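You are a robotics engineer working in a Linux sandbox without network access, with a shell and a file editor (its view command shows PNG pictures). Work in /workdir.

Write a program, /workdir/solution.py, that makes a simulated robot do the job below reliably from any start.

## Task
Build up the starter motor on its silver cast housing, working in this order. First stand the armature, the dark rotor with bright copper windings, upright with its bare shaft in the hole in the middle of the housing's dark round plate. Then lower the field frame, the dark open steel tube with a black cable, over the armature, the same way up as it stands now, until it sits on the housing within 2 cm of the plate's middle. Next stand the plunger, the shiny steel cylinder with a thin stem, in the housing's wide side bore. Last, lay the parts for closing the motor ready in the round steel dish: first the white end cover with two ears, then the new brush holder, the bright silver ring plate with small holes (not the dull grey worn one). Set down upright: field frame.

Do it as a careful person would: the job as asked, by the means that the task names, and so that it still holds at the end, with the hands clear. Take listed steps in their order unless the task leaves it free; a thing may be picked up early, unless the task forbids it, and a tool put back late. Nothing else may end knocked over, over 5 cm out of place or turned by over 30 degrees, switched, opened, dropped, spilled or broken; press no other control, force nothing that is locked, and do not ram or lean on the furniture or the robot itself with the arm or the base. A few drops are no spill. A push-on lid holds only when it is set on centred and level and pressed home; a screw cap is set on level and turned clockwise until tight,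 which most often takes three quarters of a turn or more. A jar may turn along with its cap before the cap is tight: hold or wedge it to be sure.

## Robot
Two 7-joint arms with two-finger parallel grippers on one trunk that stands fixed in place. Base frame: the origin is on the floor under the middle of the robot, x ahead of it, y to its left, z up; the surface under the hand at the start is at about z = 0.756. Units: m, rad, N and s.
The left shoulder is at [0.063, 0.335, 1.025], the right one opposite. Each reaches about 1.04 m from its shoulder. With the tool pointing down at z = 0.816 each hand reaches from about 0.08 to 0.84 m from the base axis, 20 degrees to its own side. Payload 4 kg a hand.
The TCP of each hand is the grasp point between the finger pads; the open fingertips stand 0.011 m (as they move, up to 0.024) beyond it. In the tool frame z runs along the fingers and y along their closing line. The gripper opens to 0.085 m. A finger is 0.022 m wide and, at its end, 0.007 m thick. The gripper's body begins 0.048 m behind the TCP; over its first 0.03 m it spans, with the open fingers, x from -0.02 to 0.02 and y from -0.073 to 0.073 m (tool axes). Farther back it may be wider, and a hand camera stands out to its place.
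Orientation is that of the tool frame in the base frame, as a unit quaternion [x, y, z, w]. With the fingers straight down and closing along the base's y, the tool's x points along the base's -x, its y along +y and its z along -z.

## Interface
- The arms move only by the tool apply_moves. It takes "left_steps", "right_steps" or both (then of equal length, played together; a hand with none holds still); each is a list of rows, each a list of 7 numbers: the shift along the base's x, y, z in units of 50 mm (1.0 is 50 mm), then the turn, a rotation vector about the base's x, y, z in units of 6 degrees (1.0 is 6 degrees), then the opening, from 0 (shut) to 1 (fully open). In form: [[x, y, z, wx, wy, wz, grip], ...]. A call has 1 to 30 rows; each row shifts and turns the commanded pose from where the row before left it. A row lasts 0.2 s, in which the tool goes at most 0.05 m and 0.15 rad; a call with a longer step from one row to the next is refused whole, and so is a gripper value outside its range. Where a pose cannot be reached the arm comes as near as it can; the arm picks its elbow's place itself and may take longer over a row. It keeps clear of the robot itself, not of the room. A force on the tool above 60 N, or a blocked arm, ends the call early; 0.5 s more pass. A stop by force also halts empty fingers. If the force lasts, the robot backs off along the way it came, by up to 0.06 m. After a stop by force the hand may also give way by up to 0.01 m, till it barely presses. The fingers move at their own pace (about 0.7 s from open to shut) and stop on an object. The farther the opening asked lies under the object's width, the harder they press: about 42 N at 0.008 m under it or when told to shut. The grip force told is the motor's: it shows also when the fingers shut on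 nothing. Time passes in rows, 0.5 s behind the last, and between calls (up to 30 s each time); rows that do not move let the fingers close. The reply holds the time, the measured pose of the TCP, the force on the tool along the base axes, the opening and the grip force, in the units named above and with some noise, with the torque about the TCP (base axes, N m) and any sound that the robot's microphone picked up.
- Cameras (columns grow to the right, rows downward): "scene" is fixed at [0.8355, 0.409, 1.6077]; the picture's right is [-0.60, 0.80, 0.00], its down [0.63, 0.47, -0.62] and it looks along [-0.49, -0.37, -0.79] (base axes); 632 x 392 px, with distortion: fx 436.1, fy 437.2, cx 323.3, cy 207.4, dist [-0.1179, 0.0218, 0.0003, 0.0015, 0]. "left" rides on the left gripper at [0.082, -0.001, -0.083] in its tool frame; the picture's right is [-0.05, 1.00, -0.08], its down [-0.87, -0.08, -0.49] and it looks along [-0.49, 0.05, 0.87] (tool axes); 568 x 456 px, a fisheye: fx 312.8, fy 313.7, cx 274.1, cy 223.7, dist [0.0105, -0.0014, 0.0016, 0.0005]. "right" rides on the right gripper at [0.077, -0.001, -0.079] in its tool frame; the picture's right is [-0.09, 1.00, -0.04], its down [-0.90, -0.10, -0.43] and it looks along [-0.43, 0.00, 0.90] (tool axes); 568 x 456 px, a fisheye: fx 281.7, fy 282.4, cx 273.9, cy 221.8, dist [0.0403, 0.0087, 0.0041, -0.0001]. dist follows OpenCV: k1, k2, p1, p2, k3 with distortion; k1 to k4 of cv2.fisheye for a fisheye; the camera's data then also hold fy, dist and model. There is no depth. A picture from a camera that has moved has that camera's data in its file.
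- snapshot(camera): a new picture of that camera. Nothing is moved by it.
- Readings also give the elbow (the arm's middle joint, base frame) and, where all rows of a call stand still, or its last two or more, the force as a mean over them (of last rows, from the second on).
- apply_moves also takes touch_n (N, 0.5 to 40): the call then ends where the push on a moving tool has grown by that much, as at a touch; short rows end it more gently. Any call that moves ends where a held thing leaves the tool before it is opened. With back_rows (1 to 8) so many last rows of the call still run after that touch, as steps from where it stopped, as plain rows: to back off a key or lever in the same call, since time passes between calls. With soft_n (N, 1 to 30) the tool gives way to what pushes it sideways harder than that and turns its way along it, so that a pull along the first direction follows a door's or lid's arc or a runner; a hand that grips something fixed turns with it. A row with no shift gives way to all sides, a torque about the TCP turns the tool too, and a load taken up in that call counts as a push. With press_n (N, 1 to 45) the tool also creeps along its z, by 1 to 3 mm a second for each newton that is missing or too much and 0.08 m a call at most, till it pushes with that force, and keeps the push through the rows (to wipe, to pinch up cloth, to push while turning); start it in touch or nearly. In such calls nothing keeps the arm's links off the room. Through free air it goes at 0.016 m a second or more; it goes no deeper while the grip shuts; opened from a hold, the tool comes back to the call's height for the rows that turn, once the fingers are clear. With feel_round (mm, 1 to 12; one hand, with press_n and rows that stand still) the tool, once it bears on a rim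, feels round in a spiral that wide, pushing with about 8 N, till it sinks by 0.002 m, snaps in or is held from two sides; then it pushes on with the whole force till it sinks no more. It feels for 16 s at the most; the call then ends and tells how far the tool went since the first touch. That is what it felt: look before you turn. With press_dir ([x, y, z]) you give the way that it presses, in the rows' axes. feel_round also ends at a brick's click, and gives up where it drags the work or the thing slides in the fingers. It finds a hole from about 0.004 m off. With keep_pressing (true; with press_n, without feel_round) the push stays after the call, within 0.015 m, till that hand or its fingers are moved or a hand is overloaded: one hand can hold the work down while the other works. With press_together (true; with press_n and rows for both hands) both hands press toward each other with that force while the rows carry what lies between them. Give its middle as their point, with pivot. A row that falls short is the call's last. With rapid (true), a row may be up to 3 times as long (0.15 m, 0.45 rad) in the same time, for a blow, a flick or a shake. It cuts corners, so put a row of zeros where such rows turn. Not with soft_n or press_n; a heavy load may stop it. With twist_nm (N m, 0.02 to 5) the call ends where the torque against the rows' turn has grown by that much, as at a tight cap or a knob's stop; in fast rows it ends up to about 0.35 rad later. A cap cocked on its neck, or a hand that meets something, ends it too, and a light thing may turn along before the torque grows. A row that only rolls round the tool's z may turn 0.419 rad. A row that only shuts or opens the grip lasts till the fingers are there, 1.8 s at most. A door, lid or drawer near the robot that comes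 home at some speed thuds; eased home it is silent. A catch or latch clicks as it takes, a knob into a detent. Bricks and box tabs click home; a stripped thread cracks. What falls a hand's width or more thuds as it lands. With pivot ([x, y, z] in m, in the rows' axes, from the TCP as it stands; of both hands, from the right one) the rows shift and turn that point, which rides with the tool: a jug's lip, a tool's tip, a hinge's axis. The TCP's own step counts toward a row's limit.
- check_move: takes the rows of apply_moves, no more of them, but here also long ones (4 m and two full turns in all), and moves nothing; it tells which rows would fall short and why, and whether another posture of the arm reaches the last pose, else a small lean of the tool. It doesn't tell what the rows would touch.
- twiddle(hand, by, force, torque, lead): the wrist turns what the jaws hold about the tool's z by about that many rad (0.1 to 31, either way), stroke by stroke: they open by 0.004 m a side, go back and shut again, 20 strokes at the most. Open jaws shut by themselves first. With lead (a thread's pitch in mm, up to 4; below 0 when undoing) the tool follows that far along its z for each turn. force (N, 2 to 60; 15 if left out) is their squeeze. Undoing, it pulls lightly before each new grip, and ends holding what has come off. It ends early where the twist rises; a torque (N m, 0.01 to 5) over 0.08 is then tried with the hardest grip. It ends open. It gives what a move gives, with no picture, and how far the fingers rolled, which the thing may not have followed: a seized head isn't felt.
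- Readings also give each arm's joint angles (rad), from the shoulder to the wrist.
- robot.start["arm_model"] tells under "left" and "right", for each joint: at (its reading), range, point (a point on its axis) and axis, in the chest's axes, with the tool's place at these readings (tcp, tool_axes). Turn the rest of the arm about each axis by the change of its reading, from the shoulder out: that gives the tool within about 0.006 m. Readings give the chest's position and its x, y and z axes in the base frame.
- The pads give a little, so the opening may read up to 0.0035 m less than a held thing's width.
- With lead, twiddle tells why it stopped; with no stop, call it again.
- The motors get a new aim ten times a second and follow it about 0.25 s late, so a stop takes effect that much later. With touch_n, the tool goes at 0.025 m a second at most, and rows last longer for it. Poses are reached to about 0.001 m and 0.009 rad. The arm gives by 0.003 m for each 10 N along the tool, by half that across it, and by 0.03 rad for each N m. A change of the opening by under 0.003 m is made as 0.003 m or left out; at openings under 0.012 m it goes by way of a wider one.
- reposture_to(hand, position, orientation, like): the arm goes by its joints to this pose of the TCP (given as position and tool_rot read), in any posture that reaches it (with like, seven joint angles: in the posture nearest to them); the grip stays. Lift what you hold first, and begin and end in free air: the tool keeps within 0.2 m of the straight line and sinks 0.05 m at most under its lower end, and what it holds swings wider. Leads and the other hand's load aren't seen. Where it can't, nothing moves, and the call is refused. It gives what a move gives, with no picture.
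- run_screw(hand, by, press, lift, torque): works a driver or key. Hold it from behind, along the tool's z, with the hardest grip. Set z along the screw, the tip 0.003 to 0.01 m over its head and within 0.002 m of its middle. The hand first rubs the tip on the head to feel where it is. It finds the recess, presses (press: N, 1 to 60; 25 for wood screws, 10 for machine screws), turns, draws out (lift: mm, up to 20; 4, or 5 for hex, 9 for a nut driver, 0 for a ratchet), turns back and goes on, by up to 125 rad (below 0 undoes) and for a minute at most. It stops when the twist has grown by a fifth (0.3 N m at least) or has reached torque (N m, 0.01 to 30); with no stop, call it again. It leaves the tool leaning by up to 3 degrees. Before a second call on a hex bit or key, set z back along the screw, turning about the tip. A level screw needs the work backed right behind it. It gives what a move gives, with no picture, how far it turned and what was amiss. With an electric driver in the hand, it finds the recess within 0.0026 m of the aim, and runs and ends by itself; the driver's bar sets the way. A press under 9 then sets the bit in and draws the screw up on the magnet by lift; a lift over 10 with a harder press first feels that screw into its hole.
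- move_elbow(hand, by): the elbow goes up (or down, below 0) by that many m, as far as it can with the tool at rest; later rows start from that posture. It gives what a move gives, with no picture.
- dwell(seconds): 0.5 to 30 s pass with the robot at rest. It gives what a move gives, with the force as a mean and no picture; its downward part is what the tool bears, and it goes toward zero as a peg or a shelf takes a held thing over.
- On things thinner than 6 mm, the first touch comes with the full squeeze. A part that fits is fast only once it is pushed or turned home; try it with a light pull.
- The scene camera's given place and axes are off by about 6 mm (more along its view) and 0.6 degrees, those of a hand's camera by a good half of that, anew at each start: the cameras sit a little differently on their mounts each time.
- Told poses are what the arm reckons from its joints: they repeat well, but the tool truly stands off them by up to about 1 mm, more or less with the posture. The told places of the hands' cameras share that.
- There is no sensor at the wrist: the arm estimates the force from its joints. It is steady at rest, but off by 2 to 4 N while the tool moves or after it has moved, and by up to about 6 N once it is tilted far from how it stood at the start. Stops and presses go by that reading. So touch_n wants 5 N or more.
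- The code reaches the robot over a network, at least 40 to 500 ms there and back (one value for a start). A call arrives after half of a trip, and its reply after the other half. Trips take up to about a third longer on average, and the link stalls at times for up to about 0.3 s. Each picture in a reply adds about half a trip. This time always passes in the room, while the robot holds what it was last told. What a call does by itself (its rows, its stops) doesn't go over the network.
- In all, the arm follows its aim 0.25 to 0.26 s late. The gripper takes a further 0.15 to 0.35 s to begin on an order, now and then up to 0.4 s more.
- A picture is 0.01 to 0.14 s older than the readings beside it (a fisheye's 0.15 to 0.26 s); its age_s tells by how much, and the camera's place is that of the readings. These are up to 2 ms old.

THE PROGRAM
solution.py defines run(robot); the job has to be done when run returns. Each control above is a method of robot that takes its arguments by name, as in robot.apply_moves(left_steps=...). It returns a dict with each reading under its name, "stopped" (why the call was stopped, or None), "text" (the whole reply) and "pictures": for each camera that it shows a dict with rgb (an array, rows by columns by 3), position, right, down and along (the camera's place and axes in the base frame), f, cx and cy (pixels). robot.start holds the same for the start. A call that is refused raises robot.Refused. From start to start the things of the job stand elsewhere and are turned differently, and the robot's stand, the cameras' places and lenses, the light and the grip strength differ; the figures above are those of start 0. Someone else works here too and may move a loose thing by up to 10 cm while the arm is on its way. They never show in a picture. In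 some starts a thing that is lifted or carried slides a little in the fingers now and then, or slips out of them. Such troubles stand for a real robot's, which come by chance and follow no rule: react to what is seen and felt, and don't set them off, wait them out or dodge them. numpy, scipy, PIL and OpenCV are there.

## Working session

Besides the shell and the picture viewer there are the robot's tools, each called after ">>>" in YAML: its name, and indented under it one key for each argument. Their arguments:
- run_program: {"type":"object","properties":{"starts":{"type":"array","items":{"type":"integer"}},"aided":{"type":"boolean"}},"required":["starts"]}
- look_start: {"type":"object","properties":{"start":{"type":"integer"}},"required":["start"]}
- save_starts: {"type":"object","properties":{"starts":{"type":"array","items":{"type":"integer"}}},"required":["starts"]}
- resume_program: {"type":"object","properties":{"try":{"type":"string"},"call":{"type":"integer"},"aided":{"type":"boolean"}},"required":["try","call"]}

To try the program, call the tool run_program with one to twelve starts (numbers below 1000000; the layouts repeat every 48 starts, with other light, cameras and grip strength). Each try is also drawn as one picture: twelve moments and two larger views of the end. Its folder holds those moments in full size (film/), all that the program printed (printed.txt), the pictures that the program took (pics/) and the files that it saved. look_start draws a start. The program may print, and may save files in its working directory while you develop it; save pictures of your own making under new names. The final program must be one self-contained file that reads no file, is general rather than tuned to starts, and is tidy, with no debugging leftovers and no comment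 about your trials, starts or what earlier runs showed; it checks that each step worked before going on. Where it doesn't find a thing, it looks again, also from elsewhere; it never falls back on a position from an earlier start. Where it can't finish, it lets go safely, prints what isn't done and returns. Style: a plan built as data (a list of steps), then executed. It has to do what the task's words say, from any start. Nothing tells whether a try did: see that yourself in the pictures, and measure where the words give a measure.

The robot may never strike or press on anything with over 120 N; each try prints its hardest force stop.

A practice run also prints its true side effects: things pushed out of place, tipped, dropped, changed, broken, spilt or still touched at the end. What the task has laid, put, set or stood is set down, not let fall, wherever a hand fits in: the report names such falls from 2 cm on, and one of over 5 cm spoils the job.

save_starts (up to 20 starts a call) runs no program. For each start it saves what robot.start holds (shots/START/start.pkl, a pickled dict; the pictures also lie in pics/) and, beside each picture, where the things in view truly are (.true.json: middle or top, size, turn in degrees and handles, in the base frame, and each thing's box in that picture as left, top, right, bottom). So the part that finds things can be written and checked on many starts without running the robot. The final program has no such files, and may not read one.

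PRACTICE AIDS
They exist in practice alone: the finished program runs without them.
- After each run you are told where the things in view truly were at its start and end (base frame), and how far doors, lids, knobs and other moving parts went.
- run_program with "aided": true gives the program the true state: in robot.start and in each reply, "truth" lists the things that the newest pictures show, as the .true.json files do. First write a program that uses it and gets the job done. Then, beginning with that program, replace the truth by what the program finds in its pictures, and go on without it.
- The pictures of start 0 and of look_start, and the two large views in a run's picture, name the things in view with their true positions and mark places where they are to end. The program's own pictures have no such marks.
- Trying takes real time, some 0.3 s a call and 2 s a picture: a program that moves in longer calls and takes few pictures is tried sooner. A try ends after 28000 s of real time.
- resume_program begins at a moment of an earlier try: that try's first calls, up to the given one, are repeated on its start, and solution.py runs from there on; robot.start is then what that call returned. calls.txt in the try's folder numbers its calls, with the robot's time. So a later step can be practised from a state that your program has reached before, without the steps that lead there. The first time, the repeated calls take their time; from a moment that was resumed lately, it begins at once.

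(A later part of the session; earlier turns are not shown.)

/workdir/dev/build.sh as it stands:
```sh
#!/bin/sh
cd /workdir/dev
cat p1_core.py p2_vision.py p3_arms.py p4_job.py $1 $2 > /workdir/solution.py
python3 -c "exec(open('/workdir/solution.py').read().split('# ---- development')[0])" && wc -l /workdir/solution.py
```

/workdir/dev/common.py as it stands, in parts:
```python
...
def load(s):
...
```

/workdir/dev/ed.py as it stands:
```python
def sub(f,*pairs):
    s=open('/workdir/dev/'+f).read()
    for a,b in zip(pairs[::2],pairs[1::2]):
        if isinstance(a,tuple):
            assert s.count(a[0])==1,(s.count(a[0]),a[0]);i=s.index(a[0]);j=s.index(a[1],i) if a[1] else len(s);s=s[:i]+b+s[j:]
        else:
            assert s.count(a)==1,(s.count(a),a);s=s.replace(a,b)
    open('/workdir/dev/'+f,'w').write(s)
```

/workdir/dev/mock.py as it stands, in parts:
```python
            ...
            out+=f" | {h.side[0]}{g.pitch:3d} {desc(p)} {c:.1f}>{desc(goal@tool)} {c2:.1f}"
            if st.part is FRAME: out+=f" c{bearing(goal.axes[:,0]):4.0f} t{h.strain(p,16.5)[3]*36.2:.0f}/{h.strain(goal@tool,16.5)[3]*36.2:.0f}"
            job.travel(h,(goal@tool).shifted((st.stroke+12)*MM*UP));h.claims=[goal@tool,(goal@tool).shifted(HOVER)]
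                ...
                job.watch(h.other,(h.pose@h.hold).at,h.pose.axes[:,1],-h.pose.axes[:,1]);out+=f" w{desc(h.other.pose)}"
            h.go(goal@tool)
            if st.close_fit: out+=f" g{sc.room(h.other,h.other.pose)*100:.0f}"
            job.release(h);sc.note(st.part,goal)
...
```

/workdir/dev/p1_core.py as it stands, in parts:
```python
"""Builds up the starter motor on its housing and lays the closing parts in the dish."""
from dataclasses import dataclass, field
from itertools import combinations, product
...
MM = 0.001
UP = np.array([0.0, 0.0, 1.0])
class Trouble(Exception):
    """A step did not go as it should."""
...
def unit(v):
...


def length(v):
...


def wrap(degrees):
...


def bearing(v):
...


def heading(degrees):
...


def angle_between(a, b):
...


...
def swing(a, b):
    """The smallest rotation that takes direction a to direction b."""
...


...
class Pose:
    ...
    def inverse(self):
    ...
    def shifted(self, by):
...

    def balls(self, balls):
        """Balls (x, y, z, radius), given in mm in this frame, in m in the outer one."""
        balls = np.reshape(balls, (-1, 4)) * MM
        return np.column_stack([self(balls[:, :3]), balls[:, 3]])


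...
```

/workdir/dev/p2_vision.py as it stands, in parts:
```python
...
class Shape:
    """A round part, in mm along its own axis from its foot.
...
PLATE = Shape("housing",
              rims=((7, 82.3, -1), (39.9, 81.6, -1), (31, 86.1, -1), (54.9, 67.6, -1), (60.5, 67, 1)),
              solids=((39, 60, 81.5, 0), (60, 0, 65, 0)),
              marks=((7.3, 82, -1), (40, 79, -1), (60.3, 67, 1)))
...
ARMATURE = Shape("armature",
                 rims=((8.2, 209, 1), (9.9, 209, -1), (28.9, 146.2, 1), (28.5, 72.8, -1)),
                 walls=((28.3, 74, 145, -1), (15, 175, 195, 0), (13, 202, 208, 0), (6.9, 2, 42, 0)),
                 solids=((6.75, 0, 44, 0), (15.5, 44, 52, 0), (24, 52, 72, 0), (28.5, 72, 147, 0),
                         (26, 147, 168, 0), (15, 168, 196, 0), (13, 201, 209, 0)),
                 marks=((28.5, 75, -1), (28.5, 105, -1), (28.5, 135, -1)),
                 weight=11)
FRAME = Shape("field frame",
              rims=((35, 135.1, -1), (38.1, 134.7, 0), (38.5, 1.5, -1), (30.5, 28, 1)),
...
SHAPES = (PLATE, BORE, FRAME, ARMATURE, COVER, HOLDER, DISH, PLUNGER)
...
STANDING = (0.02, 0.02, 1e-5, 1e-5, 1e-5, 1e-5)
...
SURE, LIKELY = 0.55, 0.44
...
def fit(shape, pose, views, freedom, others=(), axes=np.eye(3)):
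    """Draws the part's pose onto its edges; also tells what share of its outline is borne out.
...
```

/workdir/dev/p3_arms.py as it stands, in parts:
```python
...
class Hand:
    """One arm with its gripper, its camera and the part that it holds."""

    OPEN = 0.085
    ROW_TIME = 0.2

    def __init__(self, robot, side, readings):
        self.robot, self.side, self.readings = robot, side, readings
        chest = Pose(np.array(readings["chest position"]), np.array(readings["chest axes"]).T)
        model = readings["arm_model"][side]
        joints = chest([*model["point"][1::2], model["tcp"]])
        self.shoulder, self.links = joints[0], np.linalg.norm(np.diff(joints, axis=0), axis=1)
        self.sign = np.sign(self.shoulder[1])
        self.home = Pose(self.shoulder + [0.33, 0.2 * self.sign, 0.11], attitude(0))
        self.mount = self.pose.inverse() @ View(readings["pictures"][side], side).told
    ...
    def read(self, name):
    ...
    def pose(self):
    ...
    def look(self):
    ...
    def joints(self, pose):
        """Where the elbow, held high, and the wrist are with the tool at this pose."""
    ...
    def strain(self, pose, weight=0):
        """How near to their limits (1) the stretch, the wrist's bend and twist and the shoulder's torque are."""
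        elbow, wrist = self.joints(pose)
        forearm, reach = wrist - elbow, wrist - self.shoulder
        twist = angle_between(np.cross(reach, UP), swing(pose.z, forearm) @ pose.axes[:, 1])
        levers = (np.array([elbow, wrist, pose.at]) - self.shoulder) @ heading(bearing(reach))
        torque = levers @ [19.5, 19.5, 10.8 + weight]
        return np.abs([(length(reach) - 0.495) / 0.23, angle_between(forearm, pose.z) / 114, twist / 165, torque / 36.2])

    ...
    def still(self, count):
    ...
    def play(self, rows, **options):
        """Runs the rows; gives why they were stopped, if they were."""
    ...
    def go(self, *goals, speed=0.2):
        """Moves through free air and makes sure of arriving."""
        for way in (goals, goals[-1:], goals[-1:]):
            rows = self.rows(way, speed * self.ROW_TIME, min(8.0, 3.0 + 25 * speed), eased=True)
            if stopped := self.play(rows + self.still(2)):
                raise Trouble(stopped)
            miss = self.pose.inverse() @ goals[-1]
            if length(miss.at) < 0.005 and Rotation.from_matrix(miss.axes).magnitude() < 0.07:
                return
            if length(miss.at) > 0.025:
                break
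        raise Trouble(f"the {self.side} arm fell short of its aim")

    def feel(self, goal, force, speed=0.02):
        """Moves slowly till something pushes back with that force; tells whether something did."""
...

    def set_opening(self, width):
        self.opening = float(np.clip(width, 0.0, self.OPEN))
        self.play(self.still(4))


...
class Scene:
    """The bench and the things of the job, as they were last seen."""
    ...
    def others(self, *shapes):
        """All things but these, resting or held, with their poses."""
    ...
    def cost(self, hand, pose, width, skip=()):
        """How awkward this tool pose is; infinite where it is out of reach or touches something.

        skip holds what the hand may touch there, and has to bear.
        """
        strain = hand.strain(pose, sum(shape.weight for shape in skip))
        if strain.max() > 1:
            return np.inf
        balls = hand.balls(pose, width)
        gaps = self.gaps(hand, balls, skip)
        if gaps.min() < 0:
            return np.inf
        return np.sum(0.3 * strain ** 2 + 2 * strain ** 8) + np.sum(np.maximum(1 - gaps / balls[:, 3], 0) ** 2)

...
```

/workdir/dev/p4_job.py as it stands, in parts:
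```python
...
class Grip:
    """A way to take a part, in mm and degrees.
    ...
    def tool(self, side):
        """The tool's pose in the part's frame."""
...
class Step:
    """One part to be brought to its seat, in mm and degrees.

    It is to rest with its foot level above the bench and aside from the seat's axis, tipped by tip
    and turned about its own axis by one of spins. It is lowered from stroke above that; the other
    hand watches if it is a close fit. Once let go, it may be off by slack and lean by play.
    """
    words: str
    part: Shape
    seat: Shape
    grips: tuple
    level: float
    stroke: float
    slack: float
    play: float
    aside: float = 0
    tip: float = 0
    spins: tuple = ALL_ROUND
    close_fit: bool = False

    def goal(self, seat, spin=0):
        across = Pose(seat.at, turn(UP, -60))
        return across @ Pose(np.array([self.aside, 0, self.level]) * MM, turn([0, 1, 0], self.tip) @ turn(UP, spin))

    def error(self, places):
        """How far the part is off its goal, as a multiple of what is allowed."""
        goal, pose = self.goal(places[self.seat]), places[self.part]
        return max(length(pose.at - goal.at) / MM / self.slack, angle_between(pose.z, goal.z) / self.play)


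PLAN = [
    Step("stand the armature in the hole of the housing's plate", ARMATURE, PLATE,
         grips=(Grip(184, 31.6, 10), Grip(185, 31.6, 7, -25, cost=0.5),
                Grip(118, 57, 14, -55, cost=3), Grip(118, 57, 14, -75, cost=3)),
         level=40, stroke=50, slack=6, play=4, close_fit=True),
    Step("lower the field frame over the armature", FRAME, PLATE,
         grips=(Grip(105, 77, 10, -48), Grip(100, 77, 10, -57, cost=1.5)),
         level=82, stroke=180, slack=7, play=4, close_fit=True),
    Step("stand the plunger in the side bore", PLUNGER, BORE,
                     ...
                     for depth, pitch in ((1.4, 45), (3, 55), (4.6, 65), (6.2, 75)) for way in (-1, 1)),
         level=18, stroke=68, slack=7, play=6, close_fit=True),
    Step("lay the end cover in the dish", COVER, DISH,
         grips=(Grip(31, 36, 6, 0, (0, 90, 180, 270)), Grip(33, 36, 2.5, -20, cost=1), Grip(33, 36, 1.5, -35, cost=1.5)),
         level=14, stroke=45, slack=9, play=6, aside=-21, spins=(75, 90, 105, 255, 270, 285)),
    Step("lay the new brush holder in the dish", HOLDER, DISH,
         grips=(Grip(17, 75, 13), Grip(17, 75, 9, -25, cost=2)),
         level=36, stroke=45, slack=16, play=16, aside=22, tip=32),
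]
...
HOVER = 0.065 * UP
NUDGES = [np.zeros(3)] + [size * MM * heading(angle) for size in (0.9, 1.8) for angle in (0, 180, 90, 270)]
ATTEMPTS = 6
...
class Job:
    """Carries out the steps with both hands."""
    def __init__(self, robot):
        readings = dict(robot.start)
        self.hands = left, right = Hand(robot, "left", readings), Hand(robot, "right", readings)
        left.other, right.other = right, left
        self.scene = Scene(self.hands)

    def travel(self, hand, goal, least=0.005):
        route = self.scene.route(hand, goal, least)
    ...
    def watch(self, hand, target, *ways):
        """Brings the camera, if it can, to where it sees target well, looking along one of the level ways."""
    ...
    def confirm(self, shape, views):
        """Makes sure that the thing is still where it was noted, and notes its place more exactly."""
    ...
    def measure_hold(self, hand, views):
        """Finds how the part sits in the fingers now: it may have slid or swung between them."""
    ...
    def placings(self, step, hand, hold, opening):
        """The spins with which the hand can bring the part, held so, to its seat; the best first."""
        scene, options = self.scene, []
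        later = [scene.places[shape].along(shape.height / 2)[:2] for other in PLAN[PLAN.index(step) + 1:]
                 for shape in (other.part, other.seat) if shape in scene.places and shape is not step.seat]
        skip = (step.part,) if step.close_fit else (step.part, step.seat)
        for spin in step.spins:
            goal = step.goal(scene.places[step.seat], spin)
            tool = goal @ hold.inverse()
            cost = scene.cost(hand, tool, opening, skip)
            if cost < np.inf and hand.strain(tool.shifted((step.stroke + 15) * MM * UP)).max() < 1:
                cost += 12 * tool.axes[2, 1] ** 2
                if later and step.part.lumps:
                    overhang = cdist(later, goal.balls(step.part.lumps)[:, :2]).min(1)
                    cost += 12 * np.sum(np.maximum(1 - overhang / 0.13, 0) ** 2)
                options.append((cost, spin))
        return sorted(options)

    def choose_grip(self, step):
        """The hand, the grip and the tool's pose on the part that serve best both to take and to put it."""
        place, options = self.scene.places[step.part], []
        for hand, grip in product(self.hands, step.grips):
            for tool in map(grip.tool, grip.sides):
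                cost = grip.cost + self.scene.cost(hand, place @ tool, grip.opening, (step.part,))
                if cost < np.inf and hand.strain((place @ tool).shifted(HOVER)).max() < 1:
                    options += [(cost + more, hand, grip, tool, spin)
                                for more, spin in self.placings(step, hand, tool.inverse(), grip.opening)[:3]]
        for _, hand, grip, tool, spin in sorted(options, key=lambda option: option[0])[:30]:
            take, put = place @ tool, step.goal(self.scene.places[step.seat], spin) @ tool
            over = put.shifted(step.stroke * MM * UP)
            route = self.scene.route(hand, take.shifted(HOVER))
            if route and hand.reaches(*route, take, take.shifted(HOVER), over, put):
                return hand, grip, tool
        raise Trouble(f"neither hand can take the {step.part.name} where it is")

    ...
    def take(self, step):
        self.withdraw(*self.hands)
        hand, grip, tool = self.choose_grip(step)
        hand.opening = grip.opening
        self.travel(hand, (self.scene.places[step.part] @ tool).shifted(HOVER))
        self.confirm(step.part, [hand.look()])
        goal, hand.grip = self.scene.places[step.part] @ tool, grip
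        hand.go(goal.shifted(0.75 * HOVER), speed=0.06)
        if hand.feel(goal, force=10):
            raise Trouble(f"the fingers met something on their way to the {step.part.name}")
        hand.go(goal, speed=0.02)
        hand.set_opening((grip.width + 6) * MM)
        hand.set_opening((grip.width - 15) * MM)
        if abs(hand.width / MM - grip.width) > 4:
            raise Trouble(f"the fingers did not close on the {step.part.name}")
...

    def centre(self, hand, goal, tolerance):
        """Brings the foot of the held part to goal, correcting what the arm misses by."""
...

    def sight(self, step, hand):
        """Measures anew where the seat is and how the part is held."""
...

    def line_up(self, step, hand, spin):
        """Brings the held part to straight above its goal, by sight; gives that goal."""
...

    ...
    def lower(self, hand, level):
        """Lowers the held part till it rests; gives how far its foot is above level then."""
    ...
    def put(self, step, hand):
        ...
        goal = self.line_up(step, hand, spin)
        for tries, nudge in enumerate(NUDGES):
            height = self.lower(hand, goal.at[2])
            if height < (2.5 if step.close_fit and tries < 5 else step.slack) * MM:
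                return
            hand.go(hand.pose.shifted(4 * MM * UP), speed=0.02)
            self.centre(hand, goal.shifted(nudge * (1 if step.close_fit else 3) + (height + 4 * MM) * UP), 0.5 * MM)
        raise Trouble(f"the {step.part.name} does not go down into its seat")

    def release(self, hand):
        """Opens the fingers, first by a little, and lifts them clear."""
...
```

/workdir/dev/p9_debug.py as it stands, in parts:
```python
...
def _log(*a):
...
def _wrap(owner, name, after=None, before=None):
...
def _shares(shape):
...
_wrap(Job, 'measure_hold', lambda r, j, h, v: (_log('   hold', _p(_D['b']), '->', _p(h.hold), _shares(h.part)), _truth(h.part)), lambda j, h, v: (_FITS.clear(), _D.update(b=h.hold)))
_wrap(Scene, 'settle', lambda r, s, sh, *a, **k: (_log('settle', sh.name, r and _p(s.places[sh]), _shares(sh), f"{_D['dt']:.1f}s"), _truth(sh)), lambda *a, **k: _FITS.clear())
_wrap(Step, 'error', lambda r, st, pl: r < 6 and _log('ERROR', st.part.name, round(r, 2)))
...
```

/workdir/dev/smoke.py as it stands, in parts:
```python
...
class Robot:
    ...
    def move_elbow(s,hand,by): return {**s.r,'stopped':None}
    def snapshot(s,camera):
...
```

```bash
cd /workdir/dev && grep -l feel_round *.py old/* ../runs/*/calls.txt 2>/dev/null; grep -h feel_round *.py old/* | head; for r in 004 005 006 007 008; do echo $r; grep -c . ../runs/${r}_start0/calls.txt; grep -i "feel\|press" ../runs/${r}_start0/calls.txt ../runs/${r}_start0/printed.txt | head -3 | cut -c1-250; done; awk '$1>=95 && $1<=153' ../runs/014_start21/log.txt | sed 's/  */ /g; s/\[ /[/g' | cut -c1-170
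```

```text
004
7
005
63
006
112
007
214
008
209
 98.1 r 27 [593.4 -220.4 1062.7] z[23.5 6. -51.9] x15 F [0.8 0.3 -13.4] w31.6 e0/67 foot [600.2 -220.3 863.1] z[-0.1 0.3 57.3] x90 
 103.7 l 23 [528.7 -114.9 955.5] z[26.8 -46.6 -19.7] x-60 F [0.7 2. -0.4] w85.2 e9/59 
 103.7 look 15 right
 103.7 look 16 left
 103.7 confirm housing [0.78] [0. 0.3 0. ]
 103.7 TRUTH field frame seat [0.6, -0.22, 0.843] -97.0
 103.7 hold [-78.4 1. 183.7] z[24.2 -0.1 -51.9] x-76 -> [-77.7 0.7 185.3] z[23.8 -0.1 -52.1] x-76 [0.74, 0.71, 0.5, 0.47, 0.47, 0.46]
 103.7 TRUTH armature [0.6, -0.219, 0.968] -63.0 0 [0.862, 1.074]
 106.1 r 5 [593.5 -221.7 1052. ] z[23. 6.4 -52.1] x15 F [-0.4 0.3 -11.9] w31.6 e0/67 foot [599.7 -219.6 851.2] z[-0.1 -0.2 57.3] x90 
 108.1 r 3 [593.5 -222.2 1051.9] z[23. 6.4 -52.1] x15 F [-0.4 0.8 -11.6] w31.6 e0/67 foot [599.7 -220.1 851.1] z[-0.1 -0.2 57.3] x90 
 109.8 r 12 T [593.1 -222.5 1043.4] z[23.1 6.4 -52. ] x15 F [-0.4 -0.8 -9.6] w31.6 e0/67 foot [599.7 -220.4 842.6] z[-0.2 -0.2 57.3] x90 touch
 111.4 r 5 [593. -222.4 1046.2] z[23. 6.4 -52.1] x15 F [1.2 1. -15.4] w31.6 e0/67 foot [599.2 -220.3 845.4] z[-0.1 -0.2 57.3] x90 
 112.6 r 3 [594. -222.4 1047.6] z[22.8 6.4 -52.2] x15 F [0.2 0.8 -15.5] w31.6 e0/67 foot [599.5 -220.7 846.8] z[0.2 -0.1 57.3] x90 
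 113.9 r 10 T [593.6 -221.6 1043.4] z[22.9 6.6 -52.1] x15 F [2.8 1. -10.2] w31.6 e0/67 foot [599.8 -219.4 842.6] z[-0. -0.2 57.3] x90 touch
 115.5 r 5 [594.2 -221.9 1046.5] z[22.8 6.4 -52.2] x15 F [1.6 0.6 -13.4] w31.6 e0/67 foot [599.7 -220.2 845.7] z[0.2 -0.1 57.3] x90 
 116.8 r 3 [594.2 -222.1 1048.1] z[23. 6.1 -52.1] x15 F [1. 1.5 -15.2] w31.6 e0/67 foot [600.5 -220.8 847.3] z[-0.1 0. 57.3] x90 
 118.0 r 3 [593.6 -221.2 1048.1] z[23. 6.1 -52.1] x15 F [0.4 1.5 -14.6] w31.6 e0/67 foot [599.9 -219.9 847.3] z[-0.1 0. 57.3] x90 
 119.2 r 3 [594.4 -221.1 1047.1] z[23. 6.1 -52.1] x15 F [1.1 1. -13.2] w31.6 e0/67 foot [600.7 -219.8 846.3] z[-0.1 0. 57.3] x90 
 120.4 r 3 [594.6 -221.8 1047.1] z[23. 6.1 -52.1] x15 F [0.3 1.2 -13.4] w31.6 e0/67 foot [600.9 -220.5 846.3] z[-0.1 0. 57.3] x90 
 121.7 r 3 [593.6 -221.5 1047.3] z[23. 6.1 -52.1] x15 F [0.7 1.3 -13.3] w31.6 e0/67 foot [599.9 -220.2 846.5] z[-0.1 0. 57.3] x90 
 122.9 r 3 [594.4 -221.6 1047.5] z[23. 6.1 -52.1] x15 F [0.2 1.1 -12.4] w31.6 e0/67 foot [600.7 -220.3 846.7] z[-0.1 0. 57.3] x90 
 124.3 r 10 T [594. -221.2 1043.2] z[23.1 6.2 -52.1] x15 F [1.4 0.9 -9.4] w31.6 e0/67 foot [600.7 -219.9 842.4] z[-0.2 0.1 57.3] x90 touch
 125.9 r 5 [594. -221.2 1046.6] z[23. 6.1 -52.1] x15 F [-0.4 0.7 -14.4] w31.6 e0/67 foot [600.3 -219.9 845.8] z[-0.1 0. 57.3] x90 
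 127.1 r 3 [593.1 -221.7 1047.5] z[23. 6.1 -52.1] x15 F [-0.4 -1.1 -14.5] w31.6 e0/67 foot [599.4 -220.4 846.7] z[-0.1 0. 57.3] x90 
 128.4 r 3 [592.2 -221.8 1047.5] z[23. 6.1 -52.1] x15 F [0.5 0.1 -13.8] w31.6 e0/67 foot [598.5 -220.5 846.7] z[-0.1 0. 57.3] x90 
 129.7 r 10 T [591.5 -221.6 1043.4] z[23.1 6.2 -52.1] x15 F [1.7 0.4 -10.5] w31.6 e0/67 foot [598.2 -220.3 842.6] z[-0.2 0.1 57.3] x90 touch
 131.3 r 5 [592.4 -221.6 1046.4] z[23. 6.1 -52.1] x15 F [0.9 0.8 -15.2] w31.6 e0/67 foot [598.7 -220.3 845.6] z[-0.1 0. 57.3] x90 
 132.6 r 3 [593.1 -220.4 1047.8] z[22.8 6.3 -52.2] x15 F [-0.7 0.7 -15.3] w31.6 e0/67 foot [598.6 -219.2 847. ] z[0.1 0.1 57.3] x90 
 133.8 r 3 [593.8 -221. 1047.3] z[22.8 6.3 -52.2] x15 F [-1.4 1.6 -14.4] w31.6 e0/67 foot [599.3 -219.8 846.5] z[0.1 0.1 57.3] x90 
 135.1 r 10 T [593.8 -221.6 1043.3] z[23. 6.4 -52.1] x15 F [0.3 -0.1 -11.1] w31.6 e0/67 foot [600.2 -220.3 842.5] z[-0.1 0. 57.3] x90 touch
 136.8 r 5 [593.6 -221.4 1046.8] z[22.8 6.3 -52.2] x15 F [-0.4 0.5 -16. ] w31.6 e0/67 foot [599.1 -220.1 846. ] z[0.1 0.1 57.3] x90 
 138.0 r 3 [594.1 -222.7 1046.9] z[23. 6.4 -52.1] x15 F [-0.4 1.6 -14.3] w31.6 e0/67 foot [600.3 -220.6 846.1] z[-0.1 -0.2 57.3] x90 
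 139.2 r 3 [593.1 -222.7 1047.2] z[23. 6.4 -52.1] x15 F [-0.4 2. -14. ] w31.6 e0/67 foot [599.3 -220.6 846.4] z[-0.1 -0.2 57.3] x90 
 140.4 r 3 [593.2 -223.1 1047.3] z[23. 6.4 -52.1] x15 F [-0.1 0.9 -14.6] w31.6 e0/67 foot [599.4 -221. 846.5] z[-0.1 -0.2 57.3] x90 
 143.1 r 10 T [593.3 -223.3 1007.6] z[23. 6.5 -52.1] x15 F [-0.5 0.4 -11.6] w31.6 e0/67 foot [599.5 -220.8 806.8] z[-0. -0.3 57.3] x90 
 146.0 r 12 T [592.7 -223.6 1001.5] z[23.1 6.5 -52. ] x14 F [0.1 2.2 -9.1] w31.6 e1/67 foot [599.3 -221. 800.7] z[-0.1 -0.3 57.3] x90 touch
 147.7 r 4 [593. -223.1 1001.4] z[23.1 6.5 -52. ] x15 F [1.1 0.9 -0.3] w35.2 e1/67 
 150.2 r 4 [593. -223.2 1000.2] z[23.1 6.5 -52. ] x15 F [0.2 0.7 -0.6] w59.2 e1/67 
 152.7 r 9 [593.6 -223.1 1065.9] z[23.1 6.5 -52. ] x15 F [0.7 0.2 -4.1] w59.2 e0/67 
 152.7 look 17 left
 152.7 look 18 right
 152.7 settle armature [599. -218.4 801.3] z[0.1 -0.7 57.3] x90 [0.68, 0.48, 0.42, 0.41, 0.4, 0.39] 0.3s
 152.7 TRUTH armature [0.6, -0.22, 0.907] -64.0 0 [0.801, 1.012]
 152.7 ERROR armature 0.33
 152.7 STEP 1 field frame call 83
```

```bash
cd /workdir/dev && sed -n 48,58p ../runs/014_start21/calls.txt | cut -c1-150; cat > x_feel.py <<'E'

def run(robot):
    import pickle
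    robot.start['arm_model'] = pickle.load(open('/workdir/shots/21/start.pkl','rb'))['arm_model']
    robot.start['pictures'] = {s: robot.snapshot(camera=s)['pictures'][s] for s in ('left','right')}
    job = Job(robot); h = job.hands[1]; h.opening = 0.0166
    np.set_printoptions(precision=1, suppress=True, linewidth=200)
    h.hold = Pose(np.array([-77.7,.7,185.3])*MM, swing(UP, [23.8,-.1,-52.1]))
    def show(tag):
        f = h.pose @ h.hold
        print(tag, f"{h.readings['t']:.1f}", f.at*1000, f.z*57.3, h.read('wrist_force'), h.read('ft_torque')*10)
    axes = (h.pose @ h.hold).axes
    for off in ((1.5,0),(0,2),(-2,-1),(0,-2.5)):
        job.centre(h, Pose(np.array([599.5+off[0],-220.9+off[1],846])*MM, axes), .4*MM); show(f'over {off}')
        h.feel(h.pose.shifted(-.01*UP), 6, .006); show('touch')
        r = h.play(h.still(5), press_n=8, feel_round=5, press_dir=[0,0,-1]); show('felt')
        print(r, [l for l in h.readings['text'].split('\n') if not l.startswith(('left','right','t:','chest'))])
        h.go(h.pose.shifted((.85-(h.pose@h.hold).at[2])*UP), speed=.03); show('up')
        h.other.look()
E
./build.sh x_feel.py
```

```text
48 103.7 s apply_moves
49 103.8 s snapshot
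50 104.0 s snapshot
51 106.1 s apply_moves
52 108.1 s apply_moves
53 109.8 s apply_moves
54 111.4 s apply_moves
55 112.6 s apply_moves
56 113.9 s apply_moves
57 115.5 s apply_moves
58 116.8 s apply_moves
1226 /workdir/solution.py
```

>>> resume_program:
  try: "014_start21"
  call: 52
  aided: true

```text
start 21: the program ran to its end; ended at 219 s after 33 calls; force stops 0; side effects: armature is still touched; picture: runs/015_start21/film.png
truly, at the start (base frame, m): armature middle [0.41, -0.451, 0.867], turned -151.0 degrees; housing bearing bore top [0.6, -0.22, 0.801], turned -97.0 degrees; field frame middle [0.64, 0.092, 0.829], turned 174.0 degrees; field frame seat top [0.6, -0.22, 0.843], turned -97.0 degrees; solenoid plunger middle [0.457, -0.3, 0.772], turned -95.0 degrees; end cover middle [0.719, 0.187, 0.78], turned -98.0 degrees; screw dish top [0.577, 0.316, 0.775], turned -159.0 degrees; brush holder middle [0.539, 0.043, 0.771], turned 93.0 degrees; drive housing middle [0.587, -0.172, 0.804], turned -97.0 degrees; number one carbon brush middle [0.538, 0.064, 0.77], slid to -0.0 (shut 0.0, open 0.007); field lead middle [0.593, 0.137, 0.802]; number four carbon brush middle [0.56, 0.044, 0.77], slid to -0.0 (shut 0.0, open 0.007)
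truly, at the end (base frame, m): armature middle [0.603, -0.223, 0.952], turned -65.0 degrees; housing bearing bore top [0.6, -0.221, 0.801], turned -97.0 degrees; field frame middle [0.64, 0.092, 0.829], turned 174.0 degrees; field frame seat top [0.6, -0.221, 0.843], turned -97.0 degrees; solenoid plunger middle [0.457, -0.3, 0.772], turned -95.0 degrees; plunger bore top [0.569, -0.109, 0.779], turned -97.0 degrees; end cover middle [0.719, 0.187, 0.78], turned -98.0 degrees; screw dish top [0.577, 0.316, 0.775], turned -159.0 degrees; brush holder middle [0.539, 0.043, 0.771], turned 93.0 degrees; shift lever middle [0.571, -0.12, 0.796], turned to -0.0 degrees (shut 0.0, open 25.0); drive housing middle [0.587, -0.172, 0.804], turned -97.0 degrees; number one carbon brush middle [0.538, 0.064, 0.77], slid to -0.0 (shut 0.0, open 0.007); field lead middle [0.593, 0.137, 0.802]; six by eighty-five millimetre hex bolt middle [0.778, -0.41, 0.765], turned 70.0 degrees; foil seal middle [0.773, -0.544, 0.83], its own corners [[0.766, -0.507, 0.829], [0.744, -0.569, 0.83], [0.78, -0.582, 0.83], [0.802, -0.52, 0.83]], 100% lying open; grease tin middle [0.761, -0.541, 0.805], turned -97.0 degrees
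truly, parts that move: number one carbon brush slides from 0 (shut) to 7 (open) mm: -0 at the start, -0 to -0 on the way, -0 at the end; number four carbon brush slides from 0 (shut) to 7 (open) mm: -0 at the start, -0 to -0 on the way, -0 at the end; empty pail handle turns from 0 (shut) to 236 (open) degrees: -0 at the start, -0 to -0 on the way, -0 at the end; shift lever turns from 0 (shut) to 25 (open) degrees: -0 at the start, -0 to -0 on the way, -0 at the end
over (1.5, 0) 109.9 [ 601.1 -221.1  846.8] [-0.  -0.2 57.3] [  0.3   0.5 -10.9] [-2.9  0.7  0.4]
touch 112.4 [ 601.5 -221.3  842.6] [-0.2 -0.4 57.3] [  0.8   1.5 -10.6] [-1.9 -0.9 -0.7]
felt 129.8 [ 594.8 -222.4  801.1] [ 0.5  0.9 57.3] [ 1.6  1.1 -7.2] [-1.1 -2.4 -0.7]
stopped in row 5 (right hand): it sank and bears again, or is held from two sides; the commanded pose is now the measured one ['the right tool went since the first touch: [-0.0042, 0.0028, -0.0414]', 'stopped in row 5 (right hand): it sank and bears again, or is held from two sides; the commanded pose is now the measured one']
up 132.8 [ 595.  -222.4  848.8] [ 0.5  1.1 57.3] [ -0.1   1.  -15.8] [-2.8 -2.3 -0.8]
over (0, 2) 139.4 [ 599.5 -219.   846.1] [ 0.2 -0.2 57.3] [ -0.2   0.4 -13.2] [-1.2 -1.1 -2.1]
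touch 141.4 [ 600.1 -218.8  842.8] [-0.  -0.2 57.3] [ -0.5   2.2 -10.6] [-3.1 -2.3 -0.7]
felt 158.6 [ 604.9 -218.5  843.5] [-0.3 -1.1 57.3] [ 0.4  3.6 -5.5] [ 2.5 -1.1 -1. ]
None ['the right tool went since the first touch: [0.0037, -0.0034, 0.0004]']
up 160.2 [ 604.1 -221.8  847.2] [-0.  -0.2 57.3] [  0.    0.5 -13.5] [-1.4 -2.  -2.2]
over (-2, -1) 168.0 [ 597.4 -222.3  846.2] [-0.1 -0.2 57.3] [ -0.1  -0.3 -14.6] [ 0.  -2.8 -0.7]
touch 169.9 [ 597.8 -222.2  843.4] [-0.2 -0.2 57.3] [  0.3   2.  -11.2] [-3.1 -1.5 -2.1]
felt 190.1 [ 600.3 -221.3  801.9] [ 0.7 -0.7 57.3] [ 0.6  1.3 -7.6] [-1.7 -2.1 -1.2]
stopped in row 5 (right hand): it sank and bears again, or is held from two sides; the commanded pose is now the measured one ['the right tool went since the first touch: [0.0048, -0.0012, -0.0414]', 'stopped in row 5 (right hand): it sank and bears again, or is held from two sides; the commanded pose is now the measured one']
up 193.2 [ 600.9 -221.3  849.1] [ 0.6 -0.6 57.3] [ -0.4  -0.9 -14.3] [ 0.5 -2.7 -1. ]
over (0, -2.5) 197.4 [ 599.7 -223.7  845.6] [-0.   0.  57.3] [  0.9   0.9 -12.8] [-2.7 -0.9 -0.9]
touch 199.4 [ 600.1 -222.9  843.6] [-0.4 -0.  57.3] [  1.9   0.6 -10.3] [-0.5 -1.7 -2.2]
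felt 216.7 [ 606.2 -221.7  843.4] [-0.3 -0.7 57.3] [ 0.1  3.1 -4.1] [-0.2 -0.3 -2.1]
None ['the right tool went since the first touch: [0.0054, -0.0012, -0.0001]']
up 218.3 [ 605.  -224.   846.6] [-0.   0.  57.3] [  0.4   0.8 -13.2] [-2.4 -1.  -1.6]
```

```bash
cd /workdir/dev && cat > e.py <<'E'
from ed import sub
sub('p2_vision.py','''FRAME = Shape("field frame",''','''SHAFT = Shape("armature's shaft", walls=((6.8, 2, 16, 0), (6.8, 17, 42, 0)), solids=ARMATURE.solids)
FRAME = Shape("field frame",''')
sub('p3_arms.py','torque / 36.2])','torque / 39])',
'''    def set_opening(self, width):''','''    def brace(self, pose, weight):
        """Swings the elbow out, where the shoulder alone could hardly lift this weight from that pose."""
        drop = self.read("elbow")[2] - self.joints(self.pose)[0][2] + 0.11
        if self.strain(pose, weight)[3] > self.EASY_LIFT and drop > 0.01:
            with suppress(self.robot.Refused):
                self.readings.update(self.robot.move_elbow(hand=self.side, by=-float(drop)))

    def set_opening(self, width):''',
'''    ROW_TIME = 0.2
''','''    ROW_TIME = 0.2
    EASY_LIFT = 0.89  # the strain that the shoulder bears with the elbow high
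''')
sub('p1_core.py','from dataclasses','from contextlib import suppress\nfrom dataclasses')
sub('p4_job.py',
'''hand watches if it is a close fit. Once let go, it may be off by slack and lean by play.''',
'''hand watches if it is a close fit, and from two sides if a pilot has to find a hole. Once let go,
    it may be off by slack and lean by play.''',
'''    close_fit: bool = False
''','''    close_fit: bool = False
    pilot: Shape = None
''',
'Grip(185, 31.6, 7, -25, cost=0.5)','Grip(185, 31.6, 7, -25, cost=2)',
'level=40, stroke=50, slack=6, play=4, close_fit=True)','level=40, stroke=48, slack=9, play=5, close_fit=True, pilot=SHAFT)',
'grips=(Grip(105, 77, 10, -48), Grip(100, 77, 10, -57, cost=1.5)),','grips=(Grip(105, 77, 10, -48, range(0, 360, 5)), Grip(116, 77, 10, -33, range(0, 360, 5), cost=2)),',
'level=82, stroke=180, slack=7, play=4','level=82, stroke=180, slack=10, play=6',
'''        self.scene = Scene(self.hands)
''','''        self.scene = Scene(self.hands)
        self.balked = []  # tool poses on the way to which the fingers met something
''',
'''            if cost < np.inf and hand.strain(tool.shifted((step.stroke + 15) * MM * UP)).max() < 1:
''','''            if cost < np.inf and hand.strain(tool.shifted((step.stroke + 15) * MM * UP)).max() < 1:
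                cost += 60 * max(hand.strain(tool, step.part.weight)[3] - Hand.EASY_LIFT, 0)
''',
'''                if cost < np.inf and hand.strain((place @ tool).shifted(HOVER)).max() < 1:
''','''                cost += sum(3 for pose in self.balked if pose.near(place @ tool, 0.02, 12))
                if cost < np.inf and hand.strain((place @ tool).shifted(HOVER)).max() < 1:
''',
'''        self.confirm(step.part, [hand.look()])
''','''        hand.brace(self.scene.places[step.part] @ tool, step.part.weight)
        self.confirm(step.part, [hand.look()])
''',
'''        if hand.feel(goal, force=10):
''','''        if hand.feel(goal, force=10):
            self.balked.append(goal)
''',
('    def sight(self','    def line_up('),'''    def register(self, seat, views):
        """Confirms where the seat is, and shifts the views so that each of them agrees with that."""
        self.confirm(seat, views)
        place = self.scene.places[seat]
        for view in views:
            seen, share = fit(seat, place, [view], STANDING, self.scene.others(seat))
            if share > SURE:
                view.pose = view.pose.shifted(place.at - seen.at)

    def sight(self, step, hand):
        """Measures anew where the seat is and how the part is held."""
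        views = [hand.look()] + ([hand.other.look()] if step.close_fit else [])
        self.register(step.seat, views)
        self.measure_hold(hand, views)

    def sight_pilot(self, step, hand):
        """Measures from two sides, with the other hand, just where the held part's pilot is over the seat."""
        helper, part = hand.other, hand.pose @ hand.hold
        views = [helper.look()]
        across = 1.3 * unit(np.cross(UP, views[0].pose.z))
        self.watch(helper, part.at, across, -across)
        views.append(helper.look())
        self.register(step.seat, views)
        pose, share = fit(step.pilot, hand.pose @ hand.hold, views, STANDING, self.scene.others(step.part))
        if share > LIKELY:
            hand.hold = hand.pose.inverse() @ pose

''',
'''        for tries, nudge in enumerate(NUDGES):
            height = self.lower(hand, goal.at[2])
''','''        for tries, nudge in enumerate(NUDGES):
            above = (hand.pose @ hand.hold).at[2] - goal.at[2]
            if step.pilot and above > 0.85 * step.stroke * MM and tries % 2 == 0:
                self.sight_pilot(step, hand)
                goal = step.goal(self.scene.places[step.seat], spin)
            if step.pilot or tries:
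                self.centre(hand, goal.shifted(nudge * step.nudge * MM + above * UP), 0.4 * MM)
            height = self.lower(hand, goal.at[2])
''',
'''            self.centre(hand, goal.shifted(nudge * (1 if step.close_fit else 3) + (height + 4 * MM) * UP), 0.5 * MM)
''','',
'NUDGES = [np.zeros(3)] + [size * MM * heading(angle) for size in (0.9, 1.8) for angle in (0, 180, 90, 270)]',
'NUDGES = [size * heading(137.5 * count) for count, size in enumerate((0, 0, 0.5, 1, 1, 1, 1.5, 1.5, 2, 2))]',
'''    play: float
''','''    play: float
    nudge: float
''',
'play=5, close_fit','play=5, nudge=0.6, close_fit','slack=10, play=6,','slack=10, play=6, nudge=1,','slack=7, play=6,','slack=7, play=6, nudge=1,',
'slack=9, play=6, aside','slack=9, play=6, nudge=3, aside','play=16,','play=16, nudge=3,',
'''    it may be off by slack and lean by play.''','''    it may be off by slack and lean by play. Where it sticks on its way down, it is shifted by nudge.''')
sub('p1_core.py','''    def balls(self, balls):''','''    def near(self, other, distance, degrees):
        twist = Rotation.from_matrix(self.axes.T @ other.axes).magnitude()
        return length(self.at - other.at) < distance and np.degrees(twist) < degrees

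    def balls(self, balls):''')
sub('p3_arms.py',('            miss = self.pose.inverse() @ goals[-1]','        raise Trouble(f"the {self.side} arm fell'),
'''            if self.pose.near(goals[-1], 0.005, 4):
                return
            if not self.pose.near(goals[-1], 0.025, 45):
                break
''')
sub('p9_debug.py',"_wrap(Scene, 'settle'","""_wrap(Job, 'sight_pilot', lambda r, j, st, h: _log('   pilot', (h.pose @ h.hold).at*1000 - (h.pose @ _D['h']).at*1000, _shares(SHAFT), 'seat', j.scene.places[PLATE].at*1000), lambda j, st, h: _D.update(h=h.hold))
_wrap(Scene, 'settle'""")
sub('mock.py','36.2:.0f}/','39:.0f}/','36.2:.0f}"','39:.0f}"','''            h.go(goal@tool)
''','''            if st.pilot:
                for _ in range(3):
                    z=(h.other.pose@h.other.mount).z;a=1.3*unit(np.cross(UP,z));job.watch(h.other,(h.pose@h.hold).at,a,-a);c=h.other.pose@h.other.mount;out+=f" {abs(wrap(bearing(c.z)-bearing(z))):.0f}/{90-angle_between(c.z,-UP):.0f}/{length(c.at-(h.pose@h.hold).at)*100:.0f}"
            h.go(goal@tool)
''')
E
python3 e.py; cat > x_resume.py <<'E'

def _resume(robot):
    S = pickle.load(open(_STATE, 'rb')); n = int(_STATE[-5])
    robot.start['arm_model'] = S['model']
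    robot.start['pictures'] = {s: robot.snapshot(camera=s)['pictures'][s] for s in ('left','right')}
    by = {s.name: s for s in SHAPES}
    def survey(j):
        j.scene.bench, j.scene.free = S['bench'], S['free']
        j.scene.places = {by[k]: Pose(*p) for k, p in S['places'].items()}
        for h, c in zip(j.hands, S['corr']): h.correction = Pose(*c)
        _log('bench', j.scene.bench)
    Job.survey = survey
    del PLAN[_LAST + 1:]
    _run0(robot)
_run0, _run = _run, _resume
E
cat > resume.sh <<'E'
#!/bin/sh
# resume.sh RUN step laststep
cd /workdir/dev; ./build.sh p9_debug.py x_resume.py; echo "_STATE, _LAST = '/workdir/runs/$1/state$2.pkl', $3" >> ../solution.py; grep "STEP $2" ../runs/$1/log.txt
E
chmod +x resume.sh; (python3 mock.py 0 1 2 3 5 8 10 13 | cut -c1-135) & python3 mock.py 16 20 21 25 26 35 37 38 | cut -c1-135; wait
```

```text
16 | r  0  -30/ 0 0.4>  15/ 0 0.6 w -90/70 60/48/26 60/48/26 60/48/26 g7 | r-48   37/48 0.7> -15/48 0.4 c -30 t32/24 w -90/70 g3 | l-55
20 | r  0    0/ 0 0.4>  15/ 0 0.5 w -90/70 60/49/26 60/49/26 60/49/26 g7 | r-48   -2/48 1.2>  90/48 0.8 c -90 t33/27 w   0/70 g4 | l-55
21 | r  0  -15/ 0 0.2>  15/ 0 0.6 w -60/70 31/62/26 61/47/26 60/47/26 g8 | r-48   90/48 2.3> -45/48 0.6 c  15 t38/28 w -90/70 g3 | l-55
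25 | r  0    0/ 0 0.3>  15/ 0 0.7 w -60/70 30/62/26 60/47/26 60/47/26 g8 | r-48  111/48 2.5> -15/48 0.4 c  15 t37/26 w -90/70 g3 | l-55
26 | r  0  -15/ 0 0.3>  15/ 0 0.7 w -60/70 60/48/26 90/48/26 90/48/26 g4 | l-48  -60/48 0.6> -40/48 2.2 c -75 t31/35 w  60/70 g6 | l-55
35 | r  0  -15/ 0 0.2>  15/ 0 0.8 w -60/70 60/46/26 90/46/26 90/46/26 g5 | r-48    4/48 1.1>  -0/48 0.4 c -60 t35/26 w -90/70 g4 | l-55
37 | r  0  -30/ 0 0.3>  15/ 0 0.6 w -90/70 60/47/26 60/47/26 60/47/26 g7 | r-48   29/48 0.8> -15/48 0.4 c -60 t33/25 w -90/70 g6 | l-55
38 | r  0  -15/ 0 0.2>  15/ 0 1.1 w -60/55 59/41/26 90/41/26 90/41/26 g5 | l-48  -31/48 0.4> -40/48 1.1 c -60 t29/34 w  60/70 g5 | l-55
 0 | r  0    0/ 0 0.2>  30/ 0 0.6 w -60/70 60/50/26 90/50/26 90/50/26 g8 | l-48 -124/48 1.4> -15/48 0.6 c -75 t33/31 w  60/70 g4 | l-55
 1 | r  0    0/ 0 0.2>  30/ 0 0.4 w -60/55 59/42/32 89/57/26 89/42/32 g4 | l-48   16/48 0.3> -40/48 0.6 c   0 t26/30 w  60/70 g6 | l-55
 2 | r  0  -15/ 0 0.2>  15/ 0 0.7 w -90/70 60/47/26 60/47/26 60/47/26 g8 | r-48   51/48 1.7>  80/48 0.7 c -90 t36/29 w -30/70 g6 | l-55
 3 | r  0   15/ 0 0.2>  30/ 0 2.0 w -60/70 60/45/26 90/45/26 90/45/26 g9 | l-48  -51/48 0.7> -15/48 0.7 c -75 t28/32 w  60/70 g3 | l-55
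 5 | r  0    0/ 0 0.6>  30/ 0 0.7 w -60/55 60/57/26 91/42/32 90/42/32 g5 | l-48   32/48 0.5> -45/48 0.8 c  15 t29/32 w  60/70 g10 | l-5
 8 | r  0    0/ 0 0.3>  15/ 0 0.8 w -60/70 60/45/26 90/45/26 90/45/26 g3 | r-48   32/48 0.6>  -5/48 0.4 c   0 t32/25 w -90/70 g4 | l-55
10 | r  0    0/ 0 0.3>  15/ 0 0.8 w -90/70 90/44/26 90/44/26 90/44/26 g5 | l-48   26/48 0.4> -35/48 0.9 c   0 t26/33 w  60/70 g5 | l-55
13 | r  0    0/ 0 0.2>  15/ 0 0.5 w -60/55 60/45/26 90/45/26 90/45/26 g4 | l-48    4/48 0.4> -45/48 0.8 c  15 t28/33 w  60/70 g6 | l-55
```

```bash
cd /workdir/dev && cat > e.py <<'E'
from ed import sub
sub('p4_job.py',
'''                cost += 60 * max(hand.strain(tool, step.part.weight)[3] - Hand.EASY_LIFT, 0)
''','',
('        helper, part = hand.other, hand.pose @ hand.hold','        self.register(step.seat, views)\n        pose, share = fit(step.pilot'),
'''        helper, part, views = hand.other, hand.pose @ hand.hold, []
        ways = 1.3 * heading(bearing(part.at - helper.shoulder) + np.array([45, -45]))
        for way in sorted(ways, key=lambda way: -way @ helper.pose.z):
            self.watch(helper, part.at, way)
            views.append(helper.look())
''','fit(step.pilot, hand.pose @ hand.hold, views','fit(step.pilot, part, views')
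sub('p3_arms.py','''        return np.sum(0.3 * strain ** 2 + 2 * strain ** 8) + np.sum(np.maximum(1 - gaps / balls[:, 3], 0) ** 2)''',
'''        effort = np.sum(0.3 * strain ** 2 + 2 * strain ** 8) + 30 * max(strain[3] - self.HEAVY, 0)
        return effort + np.sum(np.maximum(1 - gaps / balls[:, 3], 0) ** 2)'''.replace('self.HEAVY','Hand.EASY_LIFT'),'EASY_LIFT = 0.89','EASY_LIFT = 0.87')
sub('mock.py',('                for _ in range(3):','            h.go(goal@tool)\n            if'),'''                for a in (45,-45):
                    t=(h.pose@h.hold).at;job.watch(h.other,t,1.3*heading(bearing(t-h.other.shoulder)+a));c=h.other.pose@h.other.mount;out+=f" {bearing(c.z):.0f}/{90-angle_between(c.z,-UP):.0f}/{length(c.at-t)*100:.0f}"
''')
E
python3 e.py; (python3 mock.py 0 1 2 3 5 8 10 13 | cut -c1-115) & python3 mock.py 16 20 21 25 26 35 37 38 | cut -c1-115; wait; ./build.sh p9_debug.py; python3 smoke.py 014_start2 | tail; grep -c . /tmp/smoke/log.txt; grep -i "pilot\|error:" /tmp/smoke/log.txt | head -5
```

```text
16 | r  0  -30/ 0 0.4>  15/ 0 0.6 w -90/70 -30/48/26 -90/48/26 g5 | r-48   37/48 0.7> -15/48 0.4 c -30 t32/24 w -90
20 | r  0    0/ 0 0.4>  15/ 0 0.5 w -90/70 -28/49/26 -88/49/26 g5 | r-48   -2/48 1.2>  90/48 0.8 c -90 t33/27 w  -0
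21 | r  0  -15/ 0 0.2>  15/ 0 0.6 w -60/70 -28/47/26 -88/47/26 g7 | r-48   85/48 5.3> -50/48 0.6 c  15 t38/28 w -90
25 | r  0    0/ 0 0.3>  15/ 0 0.7 w -60/70 -29/47/26 -89/47/26 g5 | r-48  -19/48 2.7>  20/48 1.6 c 180 t35/25 w -60
26 | r  0  -15/ 0 0.3>  15/ 0 0.7 w -60/70 -5/48/26 -95/48/26 g5 | l-48  -60/48 0.6> -40/48 2.3 c -75 t31/35 w  60/
35 | r  0  -15/ 0 0.2>  15/ 0 0.8 w -60/70 -1/46/26 -91/46/26 g4 | r-48    4/48 1.6>  -0/48 0.4 c -60 t35/26 w -90/
37 | r  0  -30/ 0 0.3>  15/ 0 0.6 w -90/70 -28/47/26 -88/47/26 g5 | r-48   29/48 0.8> -15/48 0.4 c -60 t33/25 w -90
38 | r  0  -15/ 0 0.2>  15/ 0 1.1 w -60/55 3/41/26 -87/41/26 g3 | l-48  -31/48 0.4> -40/48 1.3 c -60 t29/34 w  60/7
 0 | r  0    0/ 0 0.2>  30/ 0 0.6 w -60/70 -4/50/26 -94/50/26 g5 | l-48 -124/48 1.4> -15/48 0.6 c -75 t33/31 w  60/
 1 | r  0    0/ 0 0.2>  30/ 0 0.4 w -60/55 4/42/32 -85/57/26 g5 | l-48   16/48 0.3> -40/48 0.6 c   0 t26/30 w  60/7
 2 | r  0  -15/ 0 0.2>  15/ 0 0.7 w -90/70 -28/47/26 -88/47/26 g5 | l-48  -69/48 0.7> -40/48 2.6 c -90 t32/36 w  60
 3 | r  0   15/ 0 0.2>  30/ 0 2.0 w -60/70 -2/45/26 -62/45/26 g6 | l-48  -51/48 0.7> -15/48 0.7 c -75 t28/32 w  60/
 5 | r  0    0/ 0 0.6>  30/ 0 0.7 w -60/55 3/42/32 -86/57/26 g5 | l-48   32/48 0.5> -45/48 0.8 c  15 t29/32 w  60/7
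 8 | r  0    0/ 0 0.3>  15/ 0 0.8 w -60/70 -4/45/26 -94/45/26 g4 | r-48   32/48 0.6>  -5/48 0.4 c   0 t32/25 w -90/
10 | r  0    0/ 0 0.3>  15/ 0 0.8 w -90/70 0/44/26 -90/44/26 g6 | l-48   26/48 0.4> -35/48 0.9 c   0 t26/33 w  60/7
13 | r  0    0/ 0 0.2>  15/ 0 0.5 w -60/55 1/45/26 -89/45/26 g4 | l-48    4/48 0.4> -45/48 0.8 c  15 t28/33 w  60/7
1318 /workdir/solution.py
stand the armature in the hole of the housing's plate: the armature is not where it was
stand the armature in the hole of the housing's plate: the armature is not where it was
stand the armature in the hole of the housing's plate: the armature is not where it was
stand the armature in the hole of the housing's plate: the armature is not where it was
giving up: it did not work in 6 attempts
not done: stand the armature in the hole of the housing's plate
not done: lower the field frame over the armature
not done: stand the plunger in the side bore
not done: lay the end cover in the dish
not done: lay the new brush holder in the dish
122
```

```bash
cd /workdir/dev && python3 smoke.py 009_start0 | tail -12; grep -i "pilot\|error:" /tmp/smoke/log.txt | head -5
```

```text
done: stand the armature in the hole of the housing's plate
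lower the field frame over the armature: the field frame is not where it was
lower the field frame over the armature: the field frame is not where it was
lower the field frame over the armature: the field frame is not where it was
giving up: it did not work in 6 attempts
not done: lower the field frame over the armature
not done: stand the plunger in the side bore
not done: lay the end cover in the dish
not done: lay the new brush holder in the dish
  74.0    pilot [ -3.  -12.6   0. ] [0.68] seat [552.1 -91.  756.4]
```

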